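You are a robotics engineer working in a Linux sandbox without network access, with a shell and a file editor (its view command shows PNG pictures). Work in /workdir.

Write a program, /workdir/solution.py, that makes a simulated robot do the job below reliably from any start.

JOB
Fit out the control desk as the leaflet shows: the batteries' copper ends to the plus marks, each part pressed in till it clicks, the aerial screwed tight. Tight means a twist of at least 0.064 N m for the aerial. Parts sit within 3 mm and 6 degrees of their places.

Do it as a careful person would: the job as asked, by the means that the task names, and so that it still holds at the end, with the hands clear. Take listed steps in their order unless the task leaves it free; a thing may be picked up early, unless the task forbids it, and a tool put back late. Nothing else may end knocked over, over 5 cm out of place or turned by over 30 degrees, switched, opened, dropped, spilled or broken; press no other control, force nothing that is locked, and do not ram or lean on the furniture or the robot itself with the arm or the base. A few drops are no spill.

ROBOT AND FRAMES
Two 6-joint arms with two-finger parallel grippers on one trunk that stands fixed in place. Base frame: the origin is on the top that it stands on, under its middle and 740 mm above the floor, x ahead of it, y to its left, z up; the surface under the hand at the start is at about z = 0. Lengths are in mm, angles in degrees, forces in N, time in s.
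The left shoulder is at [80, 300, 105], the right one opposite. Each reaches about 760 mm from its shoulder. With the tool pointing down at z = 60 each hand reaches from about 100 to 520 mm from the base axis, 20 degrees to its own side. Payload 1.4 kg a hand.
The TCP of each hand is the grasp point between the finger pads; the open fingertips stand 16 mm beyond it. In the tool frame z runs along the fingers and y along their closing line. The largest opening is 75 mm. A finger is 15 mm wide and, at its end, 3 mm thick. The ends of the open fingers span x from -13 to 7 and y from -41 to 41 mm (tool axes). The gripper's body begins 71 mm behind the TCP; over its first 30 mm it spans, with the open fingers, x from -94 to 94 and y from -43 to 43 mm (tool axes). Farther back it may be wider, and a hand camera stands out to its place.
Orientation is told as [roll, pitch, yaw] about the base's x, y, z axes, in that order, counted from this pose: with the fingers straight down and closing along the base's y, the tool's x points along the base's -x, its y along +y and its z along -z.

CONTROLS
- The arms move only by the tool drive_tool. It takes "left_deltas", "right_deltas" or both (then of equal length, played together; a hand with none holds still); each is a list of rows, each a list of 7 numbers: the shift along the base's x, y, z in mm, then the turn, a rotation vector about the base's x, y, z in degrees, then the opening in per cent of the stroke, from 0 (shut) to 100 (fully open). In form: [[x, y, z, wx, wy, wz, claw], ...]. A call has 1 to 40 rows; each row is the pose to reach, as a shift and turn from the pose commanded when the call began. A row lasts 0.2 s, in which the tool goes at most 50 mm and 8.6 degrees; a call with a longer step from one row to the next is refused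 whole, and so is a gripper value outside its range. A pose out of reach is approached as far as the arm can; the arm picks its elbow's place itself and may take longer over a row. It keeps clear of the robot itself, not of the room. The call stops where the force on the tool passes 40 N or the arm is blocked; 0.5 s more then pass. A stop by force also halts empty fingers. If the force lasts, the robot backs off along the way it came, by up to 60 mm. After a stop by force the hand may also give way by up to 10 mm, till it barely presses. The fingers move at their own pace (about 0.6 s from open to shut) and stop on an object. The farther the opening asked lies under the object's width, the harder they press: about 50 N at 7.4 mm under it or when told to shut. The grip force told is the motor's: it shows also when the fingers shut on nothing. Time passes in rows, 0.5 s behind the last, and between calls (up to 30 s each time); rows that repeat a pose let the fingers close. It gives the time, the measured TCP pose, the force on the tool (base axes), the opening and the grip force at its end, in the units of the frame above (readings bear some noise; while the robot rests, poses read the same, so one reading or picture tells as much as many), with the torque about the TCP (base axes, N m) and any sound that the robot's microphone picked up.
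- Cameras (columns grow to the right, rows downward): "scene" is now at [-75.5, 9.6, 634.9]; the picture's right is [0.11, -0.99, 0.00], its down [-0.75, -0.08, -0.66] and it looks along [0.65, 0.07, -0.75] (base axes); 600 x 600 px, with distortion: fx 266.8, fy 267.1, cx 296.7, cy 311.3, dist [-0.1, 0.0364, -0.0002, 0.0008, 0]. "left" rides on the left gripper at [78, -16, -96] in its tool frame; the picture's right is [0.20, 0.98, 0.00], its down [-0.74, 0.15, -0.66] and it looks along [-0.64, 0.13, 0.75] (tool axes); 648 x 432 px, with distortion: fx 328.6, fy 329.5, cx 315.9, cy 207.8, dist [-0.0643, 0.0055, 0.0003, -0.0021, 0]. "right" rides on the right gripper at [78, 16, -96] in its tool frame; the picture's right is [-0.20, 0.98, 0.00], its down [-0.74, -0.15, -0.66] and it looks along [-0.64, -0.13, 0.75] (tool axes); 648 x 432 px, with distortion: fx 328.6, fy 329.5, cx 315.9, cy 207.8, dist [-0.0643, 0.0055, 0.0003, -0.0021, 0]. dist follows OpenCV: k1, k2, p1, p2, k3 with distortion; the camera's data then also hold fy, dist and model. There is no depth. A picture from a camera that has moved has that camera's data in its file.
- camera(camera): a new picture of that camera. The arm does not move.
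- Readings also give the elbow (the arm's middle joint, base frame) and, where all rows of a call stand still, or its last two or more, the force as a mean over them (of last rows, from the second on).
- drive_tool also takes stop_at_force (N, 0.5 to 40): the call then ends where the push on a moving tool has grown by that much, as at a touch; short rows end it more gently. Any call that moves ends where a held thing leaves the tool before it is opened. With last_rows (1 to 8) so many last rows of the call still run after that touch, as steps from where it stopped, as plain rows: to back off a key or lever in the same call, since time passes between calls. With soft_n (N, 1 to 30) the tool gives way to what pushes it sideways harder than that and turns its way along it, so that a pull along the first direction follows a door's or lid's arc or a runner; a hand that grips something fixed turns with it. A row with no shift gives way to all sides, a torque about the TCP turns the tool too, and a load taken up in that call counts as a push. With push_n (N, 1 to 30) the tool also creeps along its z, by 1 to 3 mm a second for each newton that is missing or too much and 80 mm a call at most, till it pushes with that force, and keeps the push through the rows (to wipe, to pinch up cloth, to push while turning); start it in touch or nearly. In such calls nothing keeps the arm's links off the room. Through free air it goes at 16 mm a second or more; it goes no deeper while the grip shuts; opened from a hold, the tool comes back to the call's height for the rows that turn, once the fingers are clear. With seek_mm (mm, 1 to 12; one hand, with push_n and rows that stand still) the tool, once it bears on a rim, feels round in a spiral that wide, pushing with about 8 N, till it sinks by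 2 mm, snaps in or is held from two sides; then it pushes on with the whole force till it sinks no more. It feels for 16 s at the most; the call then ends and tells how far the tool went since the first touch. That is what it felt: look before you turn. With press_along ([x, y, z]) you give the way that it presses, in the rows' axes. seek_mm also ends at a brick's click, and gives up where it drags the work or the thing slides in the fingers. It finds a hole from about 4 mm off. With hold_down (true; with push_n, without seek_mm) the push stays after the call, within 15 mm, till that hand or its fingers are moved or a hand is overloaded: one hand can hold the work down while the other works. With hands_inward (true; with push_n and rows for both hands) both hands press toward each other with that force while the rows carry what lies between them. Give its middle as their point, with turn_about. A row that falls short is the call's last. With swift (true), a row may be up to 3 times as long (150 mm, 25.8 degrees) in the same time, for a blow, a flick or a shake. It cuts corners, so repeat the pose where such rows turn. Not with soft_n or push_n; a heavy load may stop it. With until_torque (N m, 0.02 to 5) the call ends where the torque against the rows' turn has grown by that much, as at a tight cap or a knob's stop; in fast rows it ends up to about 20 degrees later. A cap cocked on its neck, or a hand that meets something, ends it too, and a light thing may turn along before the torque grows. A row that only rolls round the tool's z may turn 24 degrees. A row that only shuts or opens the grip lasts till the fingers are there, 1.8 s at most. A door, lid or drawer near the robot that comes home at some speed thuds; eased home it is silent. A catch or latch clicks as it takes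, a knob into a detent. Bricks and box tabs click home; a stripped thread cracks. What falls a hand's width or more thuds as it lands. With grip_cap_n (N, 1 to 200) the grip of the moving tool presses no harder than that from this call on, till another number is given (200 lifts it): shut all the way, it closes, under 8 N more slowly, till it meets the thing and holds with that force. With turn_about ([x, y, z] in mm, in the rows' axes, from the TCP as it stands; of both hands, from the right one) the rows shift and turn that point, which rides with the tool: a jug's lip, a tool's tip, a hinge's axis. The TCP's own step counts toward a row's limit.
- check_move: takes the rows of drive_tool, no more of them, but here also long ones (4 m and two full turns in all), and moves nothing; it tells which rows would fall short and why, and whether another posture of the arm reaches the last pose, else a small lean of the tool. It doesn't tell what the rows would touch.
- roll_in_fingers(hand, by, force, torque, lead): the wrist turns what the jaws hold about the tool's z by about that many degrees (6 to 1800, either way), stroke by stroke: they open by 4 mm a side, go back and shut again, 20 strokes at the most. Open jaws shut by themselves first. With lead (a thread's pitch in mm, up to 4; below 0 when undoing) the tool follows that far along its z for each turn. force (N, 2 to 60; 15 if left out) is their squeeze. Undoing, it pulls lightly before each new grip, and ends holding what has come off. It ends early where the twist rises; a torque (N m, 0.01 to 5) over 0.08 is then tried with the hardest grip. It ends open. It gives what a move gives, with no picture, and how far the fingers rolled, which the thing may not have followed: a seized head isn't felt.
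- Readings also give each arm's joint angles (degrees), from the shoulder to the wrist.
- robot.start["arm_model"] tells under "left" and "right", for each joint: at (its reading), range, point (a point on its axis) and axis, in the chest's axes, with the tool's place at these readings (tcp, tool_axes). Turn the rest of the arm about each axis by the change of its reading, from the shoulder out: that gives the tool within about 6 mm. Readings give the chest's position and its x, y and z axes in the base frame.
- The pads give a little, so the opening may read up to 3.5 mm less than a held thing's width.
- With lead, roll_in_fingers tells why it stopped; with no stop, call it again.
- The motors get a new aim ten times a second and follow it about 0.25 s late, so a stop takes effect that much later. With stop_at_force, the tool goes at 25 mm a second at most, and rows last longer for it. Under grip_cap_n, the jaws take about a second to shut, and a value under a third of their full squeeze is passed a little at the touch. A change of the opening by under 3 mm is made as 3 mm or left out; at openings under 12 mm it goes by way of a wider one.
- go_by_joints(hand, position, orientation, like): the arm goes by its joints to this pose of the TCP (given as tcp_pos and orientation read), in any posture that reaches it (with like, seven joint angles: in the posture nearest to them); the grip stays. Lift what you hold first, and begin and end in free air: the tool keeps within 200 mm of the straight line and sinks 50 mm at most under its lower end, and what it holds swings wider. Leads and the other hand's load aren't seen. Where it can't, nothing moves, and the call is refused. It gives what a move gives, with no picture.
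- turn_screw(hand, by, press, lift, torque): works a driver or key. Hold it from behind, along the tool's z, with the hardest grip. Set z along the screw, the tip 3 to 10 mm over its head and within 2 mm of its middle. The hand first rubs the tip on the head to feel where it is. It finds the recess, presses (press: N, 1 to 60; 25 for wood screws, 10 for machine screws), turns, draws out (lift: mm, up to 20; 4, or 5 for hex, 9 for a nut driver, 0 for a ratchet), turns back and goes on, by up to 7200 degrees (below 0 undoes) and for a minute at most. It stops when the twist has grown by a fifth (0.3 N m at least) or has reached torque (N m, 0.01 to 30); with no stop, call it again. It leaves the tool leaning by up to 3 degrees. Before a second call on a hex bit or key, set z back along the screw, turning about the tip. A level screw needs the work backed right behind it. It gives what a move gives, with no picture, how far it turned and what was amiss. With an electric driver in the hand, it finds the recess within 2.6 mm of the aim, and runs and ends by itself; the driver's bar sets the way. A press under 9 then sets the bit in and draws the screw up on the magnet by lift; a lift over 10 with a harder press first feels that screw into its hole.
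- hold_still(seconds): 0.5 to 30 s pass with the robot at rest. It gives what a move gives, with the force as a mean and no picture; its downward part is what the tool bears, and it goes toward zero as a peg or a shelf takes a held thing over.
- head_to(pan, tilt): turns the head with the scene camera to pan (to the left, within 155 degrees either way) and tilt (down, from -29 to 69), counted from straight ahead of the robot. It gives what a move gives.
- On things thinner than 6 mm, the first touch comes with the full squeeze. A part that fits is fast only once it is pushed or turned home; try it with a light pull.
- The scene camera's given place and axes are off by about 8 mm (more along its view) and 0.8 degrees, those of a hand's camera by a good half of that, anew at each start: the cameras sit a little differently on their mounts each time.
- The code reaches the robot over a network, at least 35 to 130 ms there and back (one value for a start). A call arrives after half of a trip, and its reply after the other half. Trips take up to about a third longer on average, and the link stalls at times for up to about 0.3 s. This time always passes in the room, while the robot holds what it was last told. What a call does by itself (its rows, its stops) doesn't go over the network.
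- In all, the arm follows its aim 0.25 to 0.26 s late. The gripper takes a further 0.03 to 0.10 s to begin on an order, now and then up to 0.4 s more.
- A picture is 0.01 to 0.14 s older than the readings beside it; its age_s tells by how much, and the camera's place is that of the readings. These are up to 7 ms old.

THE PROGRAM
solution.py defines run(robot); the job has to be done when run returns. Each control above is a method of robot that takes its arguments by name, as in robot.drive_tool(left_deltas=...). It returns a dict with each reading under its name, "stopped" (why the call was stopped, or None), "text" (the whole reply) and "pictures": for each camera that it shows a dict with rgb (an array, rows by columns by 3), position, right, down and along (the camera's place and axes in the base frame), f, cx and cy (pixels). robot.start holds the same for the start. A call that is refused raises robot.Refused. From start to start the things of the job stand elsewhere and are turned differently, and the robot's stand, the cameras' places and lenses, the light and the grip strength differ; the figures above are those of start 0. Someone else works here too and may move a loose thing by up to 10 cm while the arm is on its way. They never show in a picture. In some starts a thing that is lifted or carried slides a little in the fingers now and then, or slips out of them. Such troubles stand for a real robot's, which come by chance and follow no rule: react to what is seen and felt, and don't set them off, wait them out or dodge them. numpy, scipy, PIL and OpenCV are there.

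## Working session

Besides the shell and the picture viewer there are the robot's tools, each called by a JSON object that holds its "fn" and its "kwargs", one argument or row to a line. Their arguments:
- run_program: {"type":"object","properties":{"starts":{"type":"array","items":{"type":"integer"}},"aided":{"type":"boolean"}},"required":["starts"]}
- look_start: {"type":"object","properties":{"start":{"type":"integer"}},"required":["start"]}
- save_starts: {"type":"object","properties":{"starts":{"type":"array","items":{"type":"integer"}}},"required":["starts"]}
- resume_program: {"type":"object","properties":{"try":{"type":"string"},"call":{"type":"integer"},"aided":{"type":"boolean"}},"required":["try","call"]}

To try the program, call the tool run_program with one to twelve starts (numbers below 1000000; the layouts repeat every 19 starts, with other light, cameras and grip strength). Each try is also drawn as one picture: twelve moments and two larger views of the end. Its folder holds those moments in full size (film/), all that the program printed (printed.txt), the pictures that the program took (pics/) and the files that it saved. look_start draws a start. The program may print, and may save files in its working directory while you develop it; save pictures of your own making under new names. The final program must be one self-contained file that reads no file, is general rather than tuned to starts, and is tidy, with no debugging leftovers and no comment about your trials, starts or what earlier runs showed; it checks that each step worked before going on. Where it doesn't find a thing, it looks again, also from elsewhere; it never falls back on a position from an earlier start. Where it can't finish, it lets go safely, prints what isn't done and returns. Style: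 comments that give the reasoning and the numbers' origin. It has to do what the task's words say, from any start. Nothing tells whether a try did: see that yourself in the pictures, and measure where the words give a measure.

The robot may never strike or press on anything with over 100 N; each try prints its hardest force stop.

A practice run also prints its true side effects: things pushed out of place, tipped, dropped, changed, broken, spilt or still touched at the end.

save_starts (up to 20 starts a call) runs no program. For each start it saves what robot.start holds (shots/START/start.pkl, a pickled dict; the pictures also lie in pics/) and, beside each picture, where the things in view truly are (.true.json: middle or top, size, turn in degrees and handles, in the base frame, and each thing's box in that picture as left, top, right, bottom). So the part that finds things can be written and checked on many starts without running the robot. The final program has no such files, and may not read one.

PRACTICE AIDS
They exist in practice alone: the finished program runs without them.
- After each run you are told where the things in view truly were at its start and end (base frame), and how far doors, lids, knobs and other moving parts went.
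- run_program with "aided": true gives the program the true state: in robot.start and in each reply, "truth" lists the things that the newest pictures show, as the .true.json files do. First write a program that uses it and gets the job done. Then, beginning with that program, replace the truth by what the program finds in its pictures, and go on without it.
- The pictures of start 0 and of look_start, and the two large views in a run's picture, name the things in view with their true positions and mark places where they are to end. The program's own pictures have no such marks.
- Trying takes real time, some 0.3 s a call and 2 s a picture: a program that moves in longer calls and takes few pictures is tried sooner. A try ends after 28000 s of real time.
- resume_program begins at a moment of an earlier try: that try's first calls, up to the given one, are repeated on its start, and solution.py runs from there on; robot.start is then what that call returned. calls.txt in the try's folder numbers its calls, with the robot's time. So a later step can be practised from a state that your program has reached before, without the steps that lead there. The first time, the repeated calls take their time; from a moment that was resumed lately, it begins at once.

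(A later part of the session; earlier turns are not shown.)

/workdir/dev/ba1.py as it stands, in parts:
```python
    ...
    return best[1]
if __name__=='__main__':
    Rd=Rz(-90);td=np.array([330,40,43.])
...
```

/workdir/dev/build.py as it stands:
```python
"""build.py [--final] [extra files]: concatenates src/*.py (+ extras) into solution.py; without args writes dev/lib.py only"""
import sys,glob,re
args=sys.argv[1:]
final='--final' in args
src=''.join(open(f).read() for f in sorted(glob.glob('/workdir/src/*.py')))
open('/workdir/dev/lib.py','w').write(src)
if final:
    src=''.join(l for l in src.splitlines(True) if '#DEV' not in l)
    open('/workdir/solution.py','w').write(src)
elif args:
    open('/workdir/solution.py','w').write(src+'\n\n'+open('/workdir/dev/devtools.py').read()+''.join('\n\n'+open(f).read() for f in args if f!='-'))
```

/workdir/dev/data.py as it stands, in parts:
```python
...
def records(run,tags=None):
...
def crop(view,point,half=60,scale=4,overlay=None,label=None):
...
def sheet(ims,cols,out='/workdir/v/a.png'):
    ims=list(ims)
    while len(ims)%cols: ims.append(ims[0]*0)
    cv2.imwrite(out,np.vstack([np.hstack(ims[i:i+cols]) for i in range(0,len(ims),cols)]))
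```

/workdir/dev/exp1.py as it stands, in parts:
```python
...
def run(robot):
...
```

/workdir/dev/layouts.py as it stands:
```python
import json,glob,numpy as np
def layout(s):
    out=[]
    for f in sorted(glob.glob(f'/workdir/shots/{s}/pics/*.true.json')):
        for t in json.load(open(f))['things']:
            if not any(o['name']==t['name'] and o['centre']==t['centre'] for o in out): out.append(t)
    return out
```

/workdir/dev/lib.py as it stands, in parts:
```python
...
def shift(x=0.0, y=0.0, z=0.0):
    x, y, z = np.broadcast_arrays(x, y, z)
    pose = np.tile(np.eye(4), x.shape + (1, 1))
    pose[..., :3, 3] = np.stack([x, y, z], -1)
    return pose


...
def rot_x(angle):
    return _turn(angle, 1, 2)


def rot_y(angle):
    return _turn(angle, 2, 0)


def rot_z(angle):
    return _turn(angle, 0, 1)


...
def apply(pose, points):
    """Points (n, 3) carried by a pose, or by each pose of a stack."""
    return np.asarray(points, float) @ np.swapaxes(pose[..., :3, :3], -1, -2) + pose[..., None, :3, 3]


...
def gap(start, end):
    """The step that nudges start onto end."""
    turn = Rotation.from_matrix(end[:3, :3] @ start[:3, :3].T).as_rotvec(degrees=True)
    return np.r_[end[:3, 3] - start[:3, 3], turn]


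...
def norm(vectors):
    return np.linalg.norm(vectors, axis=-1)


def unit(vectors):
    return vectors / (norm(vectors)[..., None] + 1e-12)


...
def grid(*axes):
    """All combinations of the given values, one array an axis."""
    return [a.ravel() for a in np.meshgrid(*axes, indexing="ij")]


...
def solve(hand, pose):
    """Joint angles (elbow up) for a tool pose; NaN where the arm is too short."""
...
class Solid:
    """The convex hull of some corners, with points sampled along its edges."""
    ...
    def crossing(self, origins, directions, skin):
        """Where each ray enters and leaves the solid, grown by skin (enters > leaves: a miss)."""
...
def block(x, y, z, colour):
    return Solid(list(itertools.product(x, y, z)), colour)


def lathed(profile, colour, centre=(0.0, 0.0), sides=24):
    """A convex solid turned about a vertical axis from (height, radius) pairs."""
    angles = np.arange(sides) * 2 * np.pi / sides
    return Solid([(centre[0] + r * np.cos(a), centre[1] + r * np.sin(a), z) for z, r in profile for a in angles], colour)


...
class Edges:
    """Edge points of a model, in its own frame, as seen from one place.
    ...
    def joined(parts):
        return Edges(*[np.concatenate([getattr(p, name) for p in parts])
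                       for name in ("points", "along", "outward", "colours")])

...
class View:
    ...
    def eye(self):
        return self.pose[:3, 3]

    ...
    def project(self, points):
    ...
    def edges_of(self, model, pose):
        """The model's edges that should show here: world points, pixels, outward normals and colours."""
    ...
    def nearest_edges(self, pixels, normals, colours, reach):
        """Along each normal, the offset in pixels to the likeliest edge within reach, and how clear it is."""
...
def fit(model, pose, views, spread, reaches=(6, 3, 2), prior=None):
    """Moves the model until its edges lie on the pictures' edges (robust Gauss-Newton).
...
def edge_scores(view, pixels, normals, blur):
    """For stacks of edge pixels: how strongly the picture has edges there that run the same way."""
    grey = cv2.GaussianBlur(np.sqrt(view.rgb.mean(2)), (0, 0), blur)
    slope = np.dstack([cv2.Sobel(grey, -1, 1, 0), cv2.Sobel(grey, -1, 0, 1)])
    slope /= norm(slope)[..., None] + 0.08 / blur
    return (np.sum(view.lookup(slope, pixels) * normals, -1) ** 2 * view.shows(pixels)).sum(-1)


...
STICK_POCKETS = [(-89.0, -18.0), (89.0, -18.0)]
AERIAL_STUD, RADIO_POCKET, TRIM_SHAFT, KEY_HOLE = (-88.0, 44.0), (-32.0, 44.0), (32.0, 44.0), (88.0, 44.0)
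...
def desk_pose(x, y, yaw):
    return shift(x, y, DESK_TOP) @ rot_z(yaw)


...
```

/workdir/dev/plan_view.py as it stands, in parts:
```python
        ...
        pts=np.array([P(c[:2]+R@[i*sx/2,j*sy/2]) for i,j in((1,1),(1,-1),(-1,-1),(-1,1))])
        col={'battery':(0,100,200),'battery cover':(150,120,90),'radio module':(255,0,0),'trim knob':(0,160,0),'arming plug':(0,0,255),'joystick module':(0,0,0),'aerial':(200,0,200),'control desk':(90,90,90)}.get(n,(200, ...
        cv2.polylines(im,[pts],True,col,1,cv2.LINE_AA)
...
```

View /workdir/v/a.png

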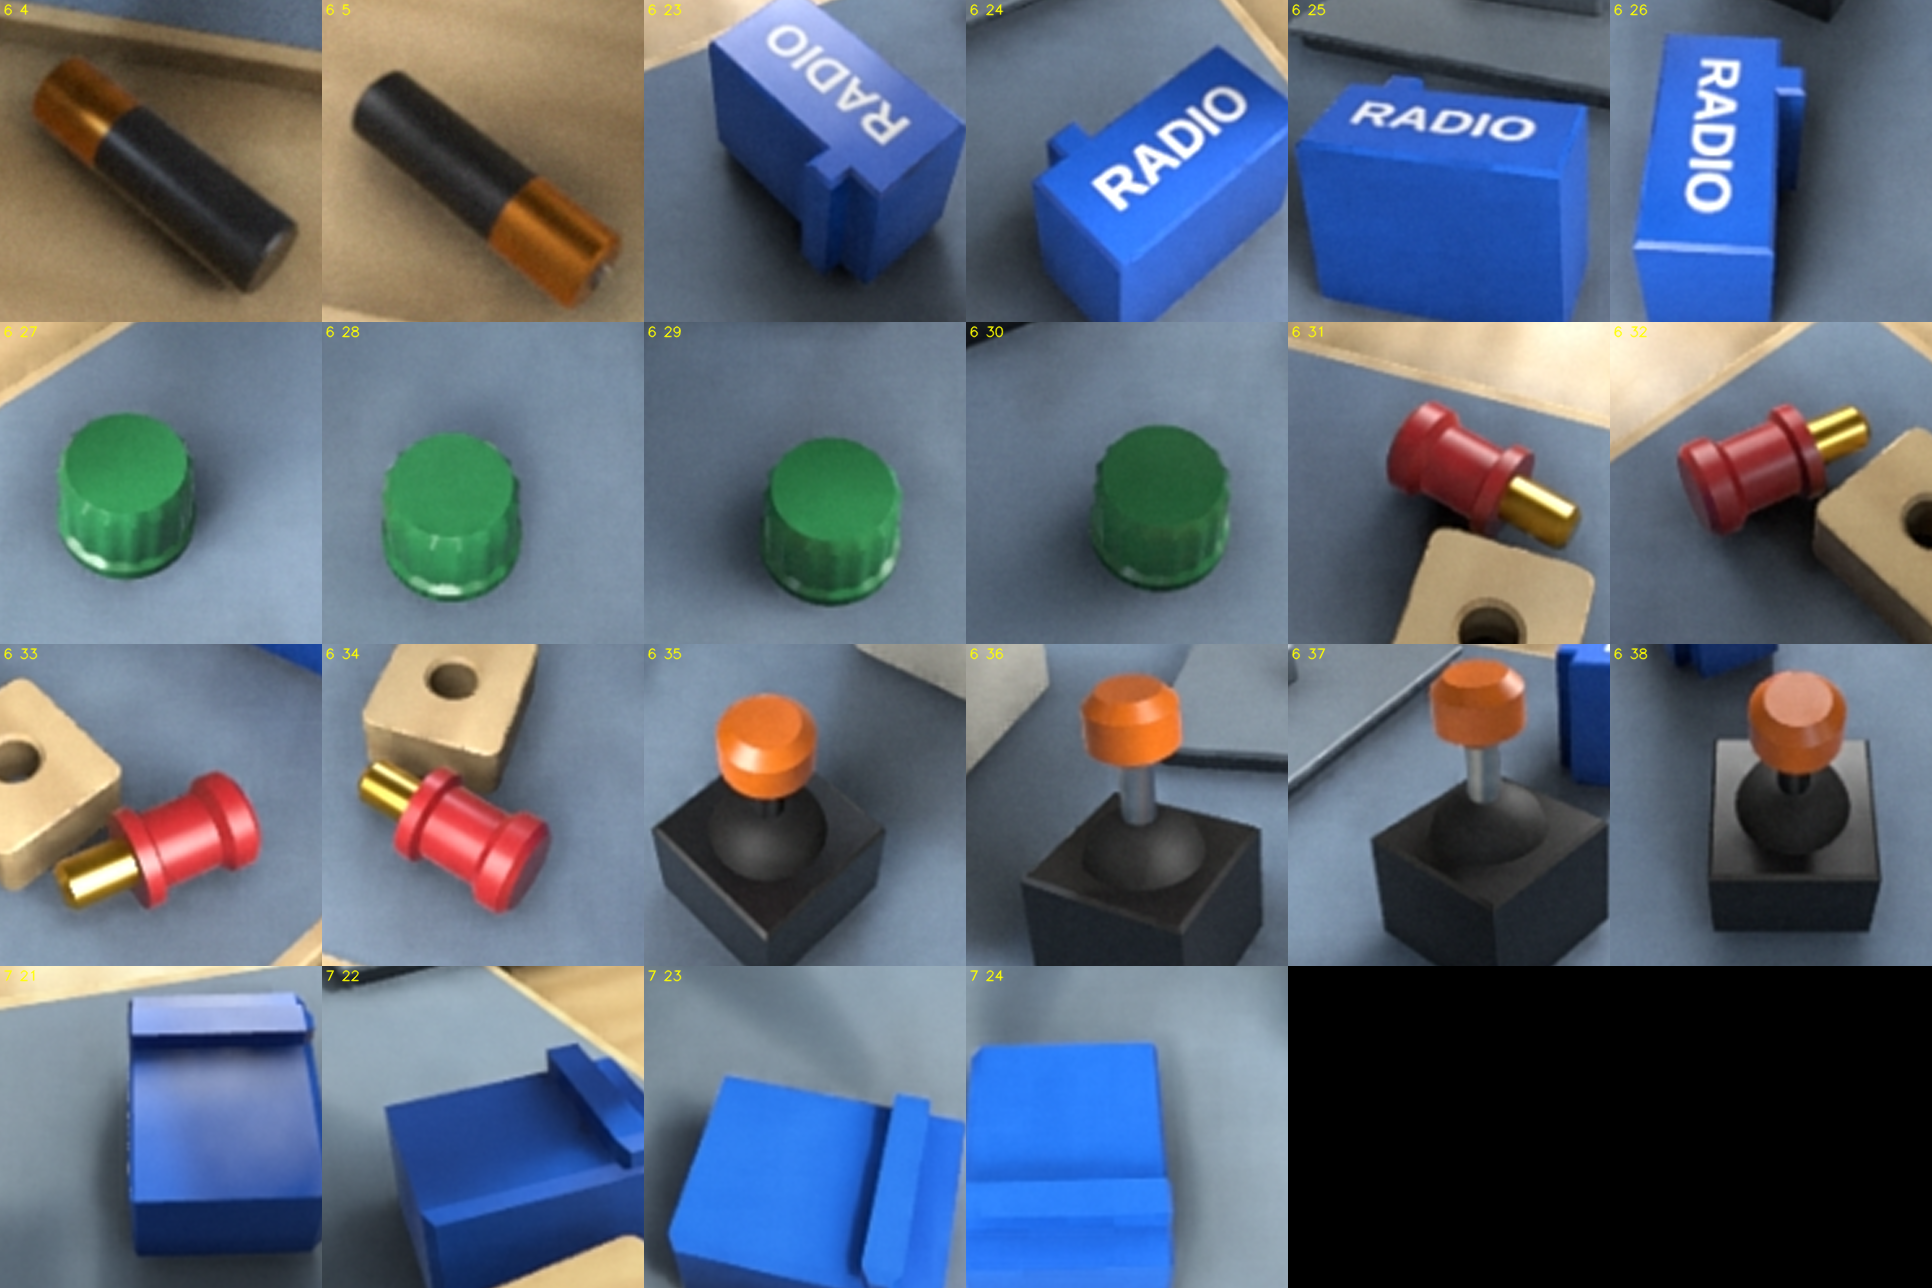

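```bash
cd /workdir/dev; cat > t6.py <<'E'
from data import *
ims=[]
for run in('008_start6','008_start7'):
    for tag,k in records(run,['part']):
        n=k['thing']['name']
        if n=='battery cover': ims.append(crop(k['view'],k['thing']['centre'],161,1,label=f"{run[9:]} {k['view'].n}"))
        if n=='aerial' and run[-1]=='7': ims.append(crop(k['view'],k['thing']['centre'],161,1,label=f"{run[9:]} {k['view'].n}"))
for run in('008_start6','008_start7'):
    for tag,k in records(run,['socket']):
        xy=dict(stud=AERIAL_STUD,radio=RADIO_POCKET,bay=(-8,-18),shaft=TRIM_SHAFT,key=KEY_HOLE,stick=STICK_POCKETS[1])[k['name']]
        half={'stud':32.2,'shaft':32.2,'key':32.2,'bay':80.5}.get(k['name'],64.4)
        ims.append(crop(k['view'],apply(desk_pose(*k['cal'][18:]),[(*xy,{'bay':-20,'stud':5,'shaft':8}.get(k['name'],0))])[0],half,161/half+1e-6,label=f"{run[9:]} {k['view'].n}"))
sheet(ims,6)
E
python3 t6.py
```

```text
(no output)
```

View /workdir/v/a.png

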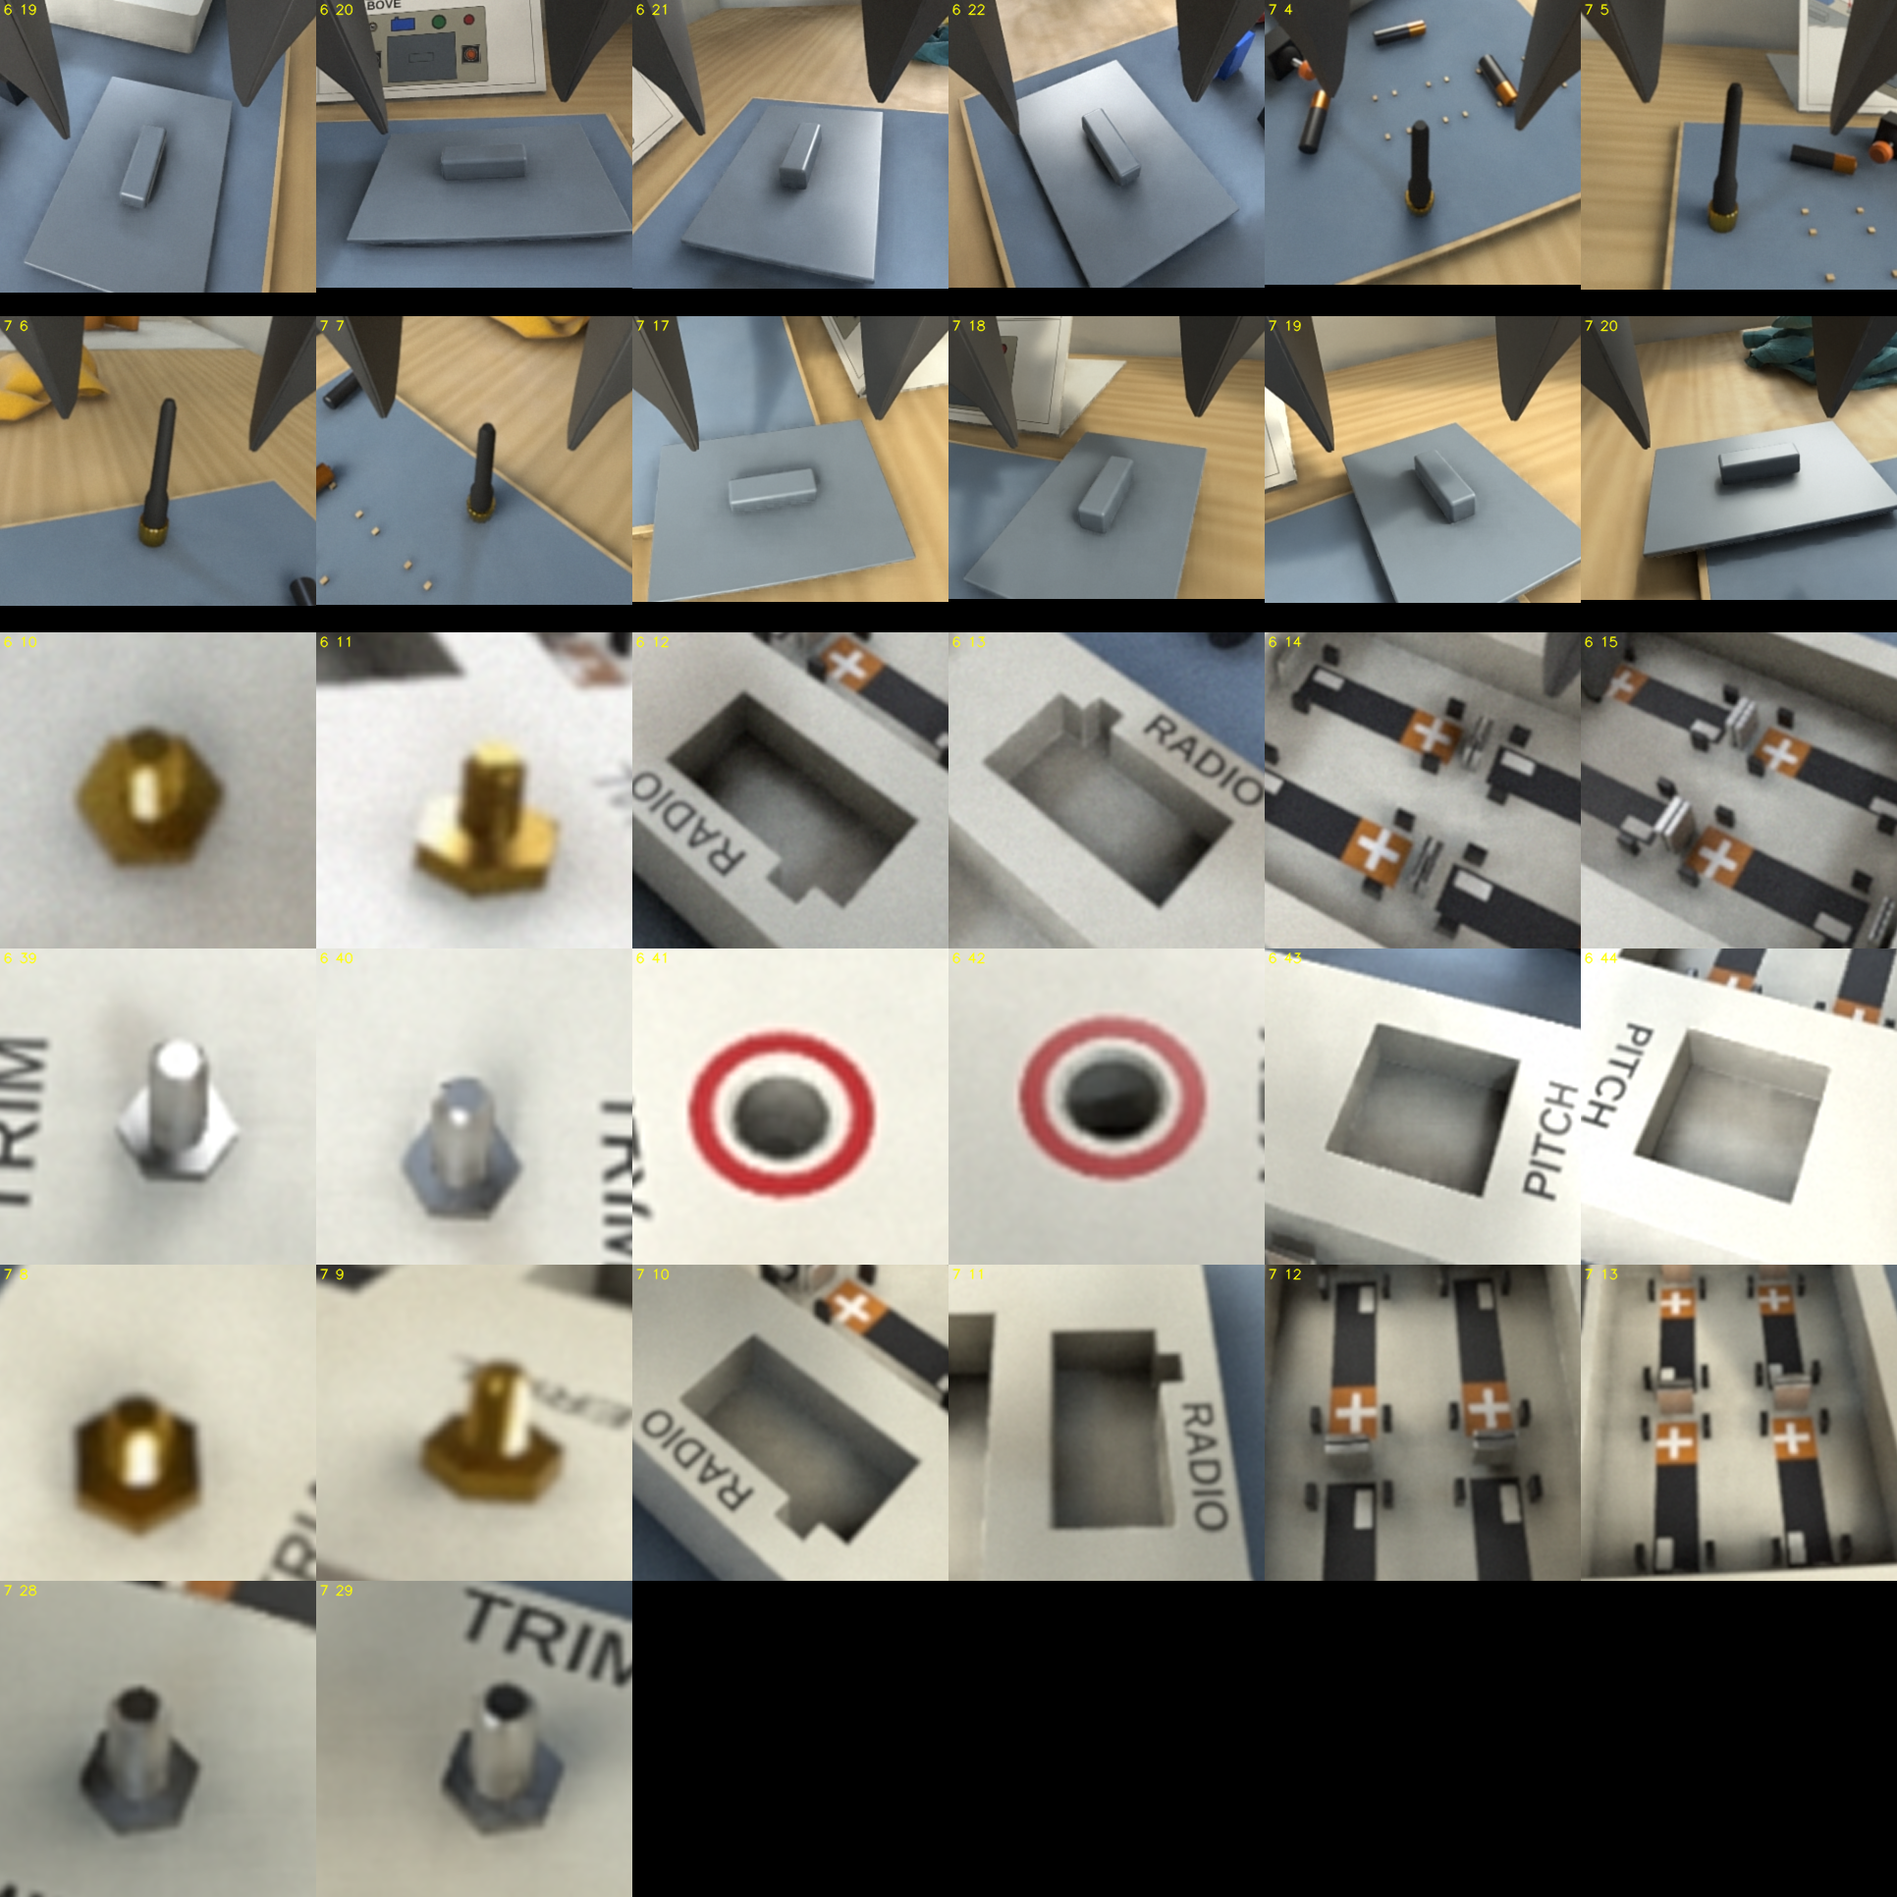

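```bash
cd /workdir && cat >> src/20_shapes.py <<'E'


def chamfered(x, y, z, foot, colour):
    """A block whose lower edges are cut back by foot."""
    full = itertools.product(x, y, (z[0] + foot, z[1]))
    return Solid([*full, *itertools.product((x[0] + foot, x[1] - foot), (y[0] + foot, y[1] - foot), z[:1])], colour)


class Shape:
    """Solids that move as one. With creases, the sharp edges inside its outline count too."""

    def __init__(self, solids, creases=False):
        self.solids, self.creases = solids, creases
        self.corners = np.concatenate([solid.corners for solid in solids])

    def edges(self, eye):
        found = []
        for solid in self.solids:
            points, along, first, second = np.swapaxes(solid.samples, 0, 1)
            facing = [np.sum(normals * (eye - points), 1) > 0 for normals in (first, second)]
            rim = facing[0] != facing[1]
            crease = facing[0] & facing[1] & (np.sum(first * second, 1) < 0.5) & self.creases
            edges = Edges(points, along, first + second, np.where(rim, solid.colour, "any"))[rim | crease]
            for other in self.solids:
                if other is not solid:
                    # An edge doesn't show behind another solid, nor (unless shaded) before one of its own colour.
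                    enters, leaves = other.crossing(edges.points, unit(eye - edges.points), -0.05)
                    blends = other.colour == solid.colour
                    if self.creases and blends:
                        edges.colours = np.where(enters < leaves, "any", edges.colours)
                    edges = edges[(enters > leaves) | (leaves < 0.3) & (self.creases or not blends)]
            found.append(edges)
        return Edges.joined(found)
E
python3 dev/build.py; cd dev; cat > shapefit.py <<'E'
from data import *
import lib
from layouts import *
A='any'
def along_x(s): return Solid(apply(rot_y(90),s.corners),s.colour)
M={
'battery':(dict(r=7,end=23.6,cu=8.),lambda p:Shape([along_x(lathed([(-25,p['r']-.5),(-24.5,p['r']),(p['cu'],p['r'])],'dark')),along_x(lathed([(p['cu'],p['r']),(p['end']-.5,p['r']),(p['end'],p['r']-.5)],'copper'))]),(0,0,0)),
'radio module':(dict(x=21.5,y=10.6,h=34,c=1.7,r0=-16,r1=-10,ry=15),lambda p:Shape([chamfered((-p['x'],p['x']),(-p['y'],p['y']),(0,p['h']),p['c'],'blue'),chamfered((p['r0'],p['r1']),(5,p['ry']),(0,p['h']),p['c'],'blue')]),(0,2.2,17)),
'trim knob':(dict(r=13,h=2.5,b=11.8,t=10.6,H=19,tz=17.5),lambda p:Shape([lathed([(0,p['r']),(p['h'],p['r']),(p['h']+1.5,p['b'])],'green'),lathed([(3,p['b']),(p['tz'],p['b']),(p['H'],p['t'])],'green')]),(0,0,9.5)),
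'arming plug':(dict(pr=4,z1=14,fr=8,z2=17,wr=6.3,z3=30,hr=9,z4=34.5,tr=7.7),lambda p:Shape([lathed([(0,p['pr']-1),(1,p['pr']),(p['z1'],p['pr'])],'gold'),lathed([(p['z1'],p['fr']),(p['z2'],p['fr']),(p['z2']+1.5,p['wr'])],'red'),lathed([(p['z2'],p['wr']),(p['z3'],p['wr'])],'red'),lathed([(p['z3']-2,p['wr']),(p['z3'],p['hr']),(p['z4'],p['hr']),(36,p['tr'])],'red')]),(0,0,18)),
'joystick module':(dict(w=15.5,h=26,c=1.7,cr=8,z1=46,z2=53,tr=5.3,H=56),lambda p:Shape([chamfered((-p['w'],p['w']),(-p['w'],p['w']),(0,p['h']),p['c'],'dark'),lathed([(p['h'],11),(p['h']+4,8.3),(p['h']+6.5,3.5)],'dark'),lathed([(p['z1']-2,4),(p['z1'],p['cr']),(p['z2'],p['cr']),(p['H'],p['tr'])],'orange')]),(0,0,28)),
'aerial':(dict(nr=9,nh=12,cr=7,ch=25,r1=5,r2=4,H=92),lambda p:Shape([lathed([(0,p['nr']),(p['nh'],p['nr'])],'gold'),lathed([(p['nh'],p['cr']),(p['ch'],p['cr']),(p['ch']+6,p['r1'])],'dark'),lathed([(p['ch'],p['r1']),(p['H']-3,p['r2']),(p['H'],2)],'dark')]),(0,0,46)),
'battery cover':(dict(x=62,y=42,z0=6,z1=9,hx=22,hy=6.5,H=22),lambda p:Shape([block((-p['x'],p['x']),(-p['y'],p['y']),(p['z0'],p['z1']),'slate'),block((-p['hx'],p['hx']),(-p['hy'],p['hy']),(p['z1'],p['H']),'slate')],True),(0,0,11)),
}
lib.edge_likeness=lambda *a:1.0
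def truth_poses(t):
    P=shift(*t['centre'])@rot_z(t['yaw']);c=shift(*-np.array(M[t['name']][2]))
    if t['name']=='battery': return [P,P@rot_z(180)]
    if t['tilt']==90: return [P@rot_z(a)@rot_x(90)@c for a in(0,90,180,270)]
    return [P@rot_z(a)@c for a in(0,180)]
def groups():
    G=[]
    for run in('008_start6','008_start7','008_start18','008_start13'):
        g={}
        for tag,k in records(run,['part']):
            g.setdefault(k['thing']['name'],(run,k['thing'],[]))[2].append(k['view'])
        G+=g.values()
    return G
def locate(model,t,views):
    best=None
    st=np.stack(grid(np.arange(-14,14.1,2),np.arange(-14,14.1,2),[-2,1]),1)
    for P in truth_poses(t):
        sc=0
        for v in views:
            pts,_,n,_=v.edges_of(model,P)
            if len(pts): sc=sc+edge_scores(v,v.project(pts+st[:,None]),n,2.0)
        if np.ndim(sc)==0: continue
        f=fit(model,shift(*st[np.argmax(sc)])@P,views,[5,5,3,2,2,5],(8,6,4,3))
        if best is None or f.count>best.count: best=f
    return best
if __name__=='__main__':
    G=groups();out=[]
    for name in sys.argv[1:]:
        p,make,_=M[name];p={k:float(v) for k,v in p.items()};p0=dict(p);model=make(p)
        sets=[]
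        for run,t,views in G:
            if t['name']!=name: continue
            f=locate(model,t,views)
            if f and f.share>0.25: sets.append([run,t,views,f.pose,[f.pose]*len(views)])
        for it in range(5):
            H=np.eye(len(p))/1.5**2;g=H@np.array([p0[k]-p[k] for k in p])
            alts=[make({**p,k:p[k]+0.2}) for k in p]
            for S in sets:
                run,t,views,P,Ps=S
                P=S[3]=fit(model,P,views,[5,5,3,1,1,5],(5,3)).pose
                rows=[];ms=[];ws=[];nv=len(views);n=len(p)+6+3*nv
                for i,v in enumerate(views):
                    Pi=Ps[i]=fit(model,P,[v],[.7,.7,.7,.2,.2,.3],(4,3,2)).pose
                    pts,px,nr,col=v.edges_of(model,Pi)
                    if not len(pts): continue
                    fo,cl=v.nearest_edges(px,nr,col,3 if it<3 else 2)
                    J=np.zeros((len(pts),n))
                    for j,alt in enumerate(alts):
                        p2,px2,nr2,_=v.edges_of(alt,Pi);d=norm(pts[:,None]-p2)+3*(1-nr@nr2.T);m=d.argmin(1)
                        J[:,j]=np.where(d.min(1)<1.2,np.clip(np.sum((px2[m]-px)*nr,1)/0.2,-5,5),0)
                    sl=np.stack([np.sum((v.project(pts+0.1*a)-px)*nr,1)/0.1 for a in np.eye(3)],1)
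                    J[:,len(p):len(p)+6]=np.c_[sl,np.radians(np.cross(pts-Pi[:3,3],sl))];J[:,len(p)+6+3*i:len(p)+9+3*i]=sl
                    rows.append(J);ms.append(fo+sl@gap(P,Pi)[:3]);ws.append(cl/(1+(fo/1.2)**2)**2/0.6)
                J=np.concatenate(rows);m=np.concatenate(ms);w=np.concatenate(ws)
                Hs=J.T@(J*w[:,None])+np.diag([0]*len(p)+[1/25]*3+[1,1,1/25]+[1/.5]*3*nv);gs=J.T@(w*m);k=len(p)
                X=Hs[:k,k:]@np.linalg.inv(Hs[k:,k:]);H+=Hs[:k,:k]-X@Hs[k:,:k];g+=gs[:k]-X@gs[k:]
            d=np.linalg.solve(H,g);p={k:p[k]+x for k,x in zip(p,d)};model=make(p)
        print(name,{k:f'{v:.2f}~{s:.2f}' for (k,v),s in zip(p.items(),np.sqrt(np.diag(np.linalg.inv(H))))})
        ims=[]
        for run,t,views,P,Ps in sets:
            print('  ',run,t['yaw'],t['tilt'],apply(P,[M[name][2]])[0]-t['centre'],P[:3,0].round(2).tolist(),P[:3,2].round(2).tolist(),[round(fit(model,Pi,[v],[1]*6,(2,)).share,2) for v,Pi in zip(views,Ps)])
            for v,Pi in zip(views,Ps):
                h=160 if name in('aerial','battery cover') else 80
                ims.append(crop(v,apply(Pi,[M[name][2]])[0],h,160/h,[(v.edges_of(model,Pi)[1],(255,255,0))]))
        out+=ims[::max(1,len(ims)//6)][:6]
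        pickle.dump((p,[(r,t,[v.n for v in vs],Ps) for r,t,vs,P,Ps in sets]),open(f'shape_{name.split()[-1] if name=="battery cover" else name.split()[0]}.pkl','wb'))
    sheet(out,6)
E
time python3 shapefit.py battery 'radio module' 'trim knob' 'arming plug' 'joystick module' aerial 'battery cover'
```

```text
battery {'r': '6.71~0.04', 'end': '23.72~0.19', 'cu': '7.83~0.14'}
   008_start6 59.0 0 [-2.3  1.5 -1.1] [0.47, 0.88, -0.07] [0.04, 0.06, 1.0] [np.float64(0.48), np.float64(0.5)]
   008_start18 -59.0 0 [-7.6  1.1 -3.3] [0.51, -0.86, -0.0] [-0.01, -0.01, 1.0] [np.float64(0.98), np.float64(0.85)]
   008_start13 -165.0 0 [-13.1   5.7  -0. ] [-0.97, -0.24, 0.05] [0.05, 0.01, 1.0] [np.float64(0.94), np.float64(0.58)]
radio module {'x': '21.66~0.05', 'y': '10.64~0.03', 'h': '33.88~0.08', 'c': '2.31~0.09', 'r0': '-15.09~0.11', 'r1': '-9.07~0.11', 'ry': '15.12~0.08'}
   008_start6 -75.0 0 [-6.1 -4.4 -4.8] [0.25, -0.97, 0.01] [0.0, 0.01, 1.0] [np.float64(0.99), np.float64(0.99), np.float64(0.98), np.float64(0.97)]
   008_start7 80.0 90 [-12.3  -3.8  -5.4] [0.17, 0.99, -0.0] [0.98, -0.17, -0.03] [np.float64(0.88), np.float64(0.8), np.float64(0.99), np.float64(0.98)]
   008_start18 110.0 90 [-13.4  -4.   -4.1] [-0.35, 0.93, 0.05] [0.94, 0.35, 0.01] [np.float64(0.95), np.float64(0.48), np.float64(0.72), np.float64(0.72)]
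   008_start13 59.0 90 [14.2  2.9 -4.4] [0.49, 0.87, 0.0] [0.87, -0.49, -0.01] [np.float64(0.92), np.float64(0.99), np.float64(0.88), np.float64(0.92)]
trim knob {'r': '13.21~0.07', 'h': '2.26~0.56', 'b': '11.84~0.07', 't': '10.76~0.34', 'H': '18.87~0.57', 'tz': '16.49~0.35'}
   008_start6 -90.0 0 [-5.  -3.7 -4.9] [-0.03, -1.0, -0.02] [0.0, -0.02, 1.0] [np.float64(0.83), np.float64(0.97), np.float64(0.89), np.float64(0.94)]
   008_start7 -90.0 0 [-7.1 -3.4 -3.1] [0.06, 1.0, 0.03] [0.07, -0.04, 1.0] [np.float64(0.91), np.float64(0.51), np.float64(0.44)]
arming plug {'pr': '3.81~0.05', 'z1': '14.21~0.09', 'fr': '7.76~0.09', 'z2': '17.10~0.23', 'wr': '6.50~0.07', 'z3': '30.22~0.17', 'hr': '8.80~0.09', 'z4': '34.77~0.38', 'tr': '7.87~0.23'}
   008_start6 -127.0 90 [-6.2 -4.3 -3.1] [0.52, 0.86, -0.01] [0.86, -0.52, 0.02] [np.float64(0.43), np.float64(0.4), np.float64(0.43), np.float64(0.44)]
   008_start18 -83.0 90 [-12.2  -1.5  -0.5] [-0.12, 0.99, -0.0] [0.99, 0.12, 0.02] [np.float64(0.54), np.float64(0.43), np.float64(0.64), np.float64(0.59)]
joystick module {'w': '15.57~0.04', 'h': '24.49~0.49', 'c': '1.39~0.50', 'cr': '7.91~0.04', 'z1': '46.22~0.48', 'z2': '53.57~0.49', 'tr': '5.41~0.37', 'H': '56.02~0.38'}
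   008_start6 -102.0 0 [-5.  -4.5 -3. ] [-0.2, -0.98, -0.0] [0.01, -0.0, 1.0] [np.float64(0.98), np.float64(0.92), np.float64(0.91), np.float64(0.87)]
   008_start18 -102.0 0 [-12.   -4.3  -4.8] [-0.22, -0.98, 0.03] [0.0, 0.03, 1.0] [np.float64(0.85), np.float64(0.51), np.float64(0.95), np.float64(0.95)]
aerial {'nr': '8.74~0.03', 'nh': '12.09~0.13', 'cr': '6.77~0.03', 'ch': '28.66~0.22', 'r1': '4.99~0.04', 'r2': '3.72~0.03', 'H': '91.27~0.18'}
   008_start6 -90.0 0 [ 2.7 -1.1 -2.8] [-0.07, 1.0, 0.02] [0.01, -0.02, 1.0] [np.float64(0.46), np.float64(0.85), np.float64(0.94), np.float64(0.97)]
   008_start7 -90.0 0 [ 3.   4.9 -5. ] [0.04, 1.0, 0.0] [0.0, -0.0, 1.0] [np.float64(0.94), np.float64(0.95), np.float64(0.94), np.float64(0.91)]
   008_start18 -90.0 0 [-7.3  1.  -3.8] [0.12, 0.99, 0.02] [-0.01, -0.01, 1.0] [np.float64(0.43), np.float64(0.93), np.float64(0.97), np.float64(0.96)]
   008_start13 -90.0 0 [-11.2   4.7  -4.5] [-0.06, 1.0, 0.02] [0.02, -0.01, 1.0] [np.float64(0.9), np.float64(0.82), np.float64(0.55), np.float64(0.75)]
battery cover {'x': '62.03~0.09', 'y': '41.93~0.06', 'z0': '6.17~0.82', 'z1': '8.99~0.82', 'hx': '21.64~0.04', 'hy': '6.46~0.02', 'H': '21.81~0.82'}
   008_start6 -87.0 0 [-5.6 -5.9 -5.1] [-0.04, 1.0, -0.0] [-0.0, 0.0, 1.0] [np.float64(0.88), np.float64(0.68), np.float64(0.89), np.float64(0.83)]
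   008_start7 179.0 0 [-10.9  -6.2  -5.4] [-1.0, 0.04, 0.0] [0.0, 0.0, 1.0] [np.float64(0.75), np.float64(0.87), np.float64(0.87), np.float64(0.76)]
   008_start18 -87.0 0 [-12.1  -7.1  -5.1] [-0.04, 1.0, -0.01] [0.0, 0.01, 1.0] [np.float64(0.77), np.float64(0.31), np.float64(0.75), np.float64(0.67)]
   008_start13 -87.0 0 [13.3  3.7 -4.6] [0.06, -1.0, 0.01] [-0.0, 0.01, 1.0] [np.float64(0.72), np.float64(0.81), np.float64(0.62), np.float64(0.84)]
real	0m50.348s
user	0m46.940s
sys	0m3.456s
```

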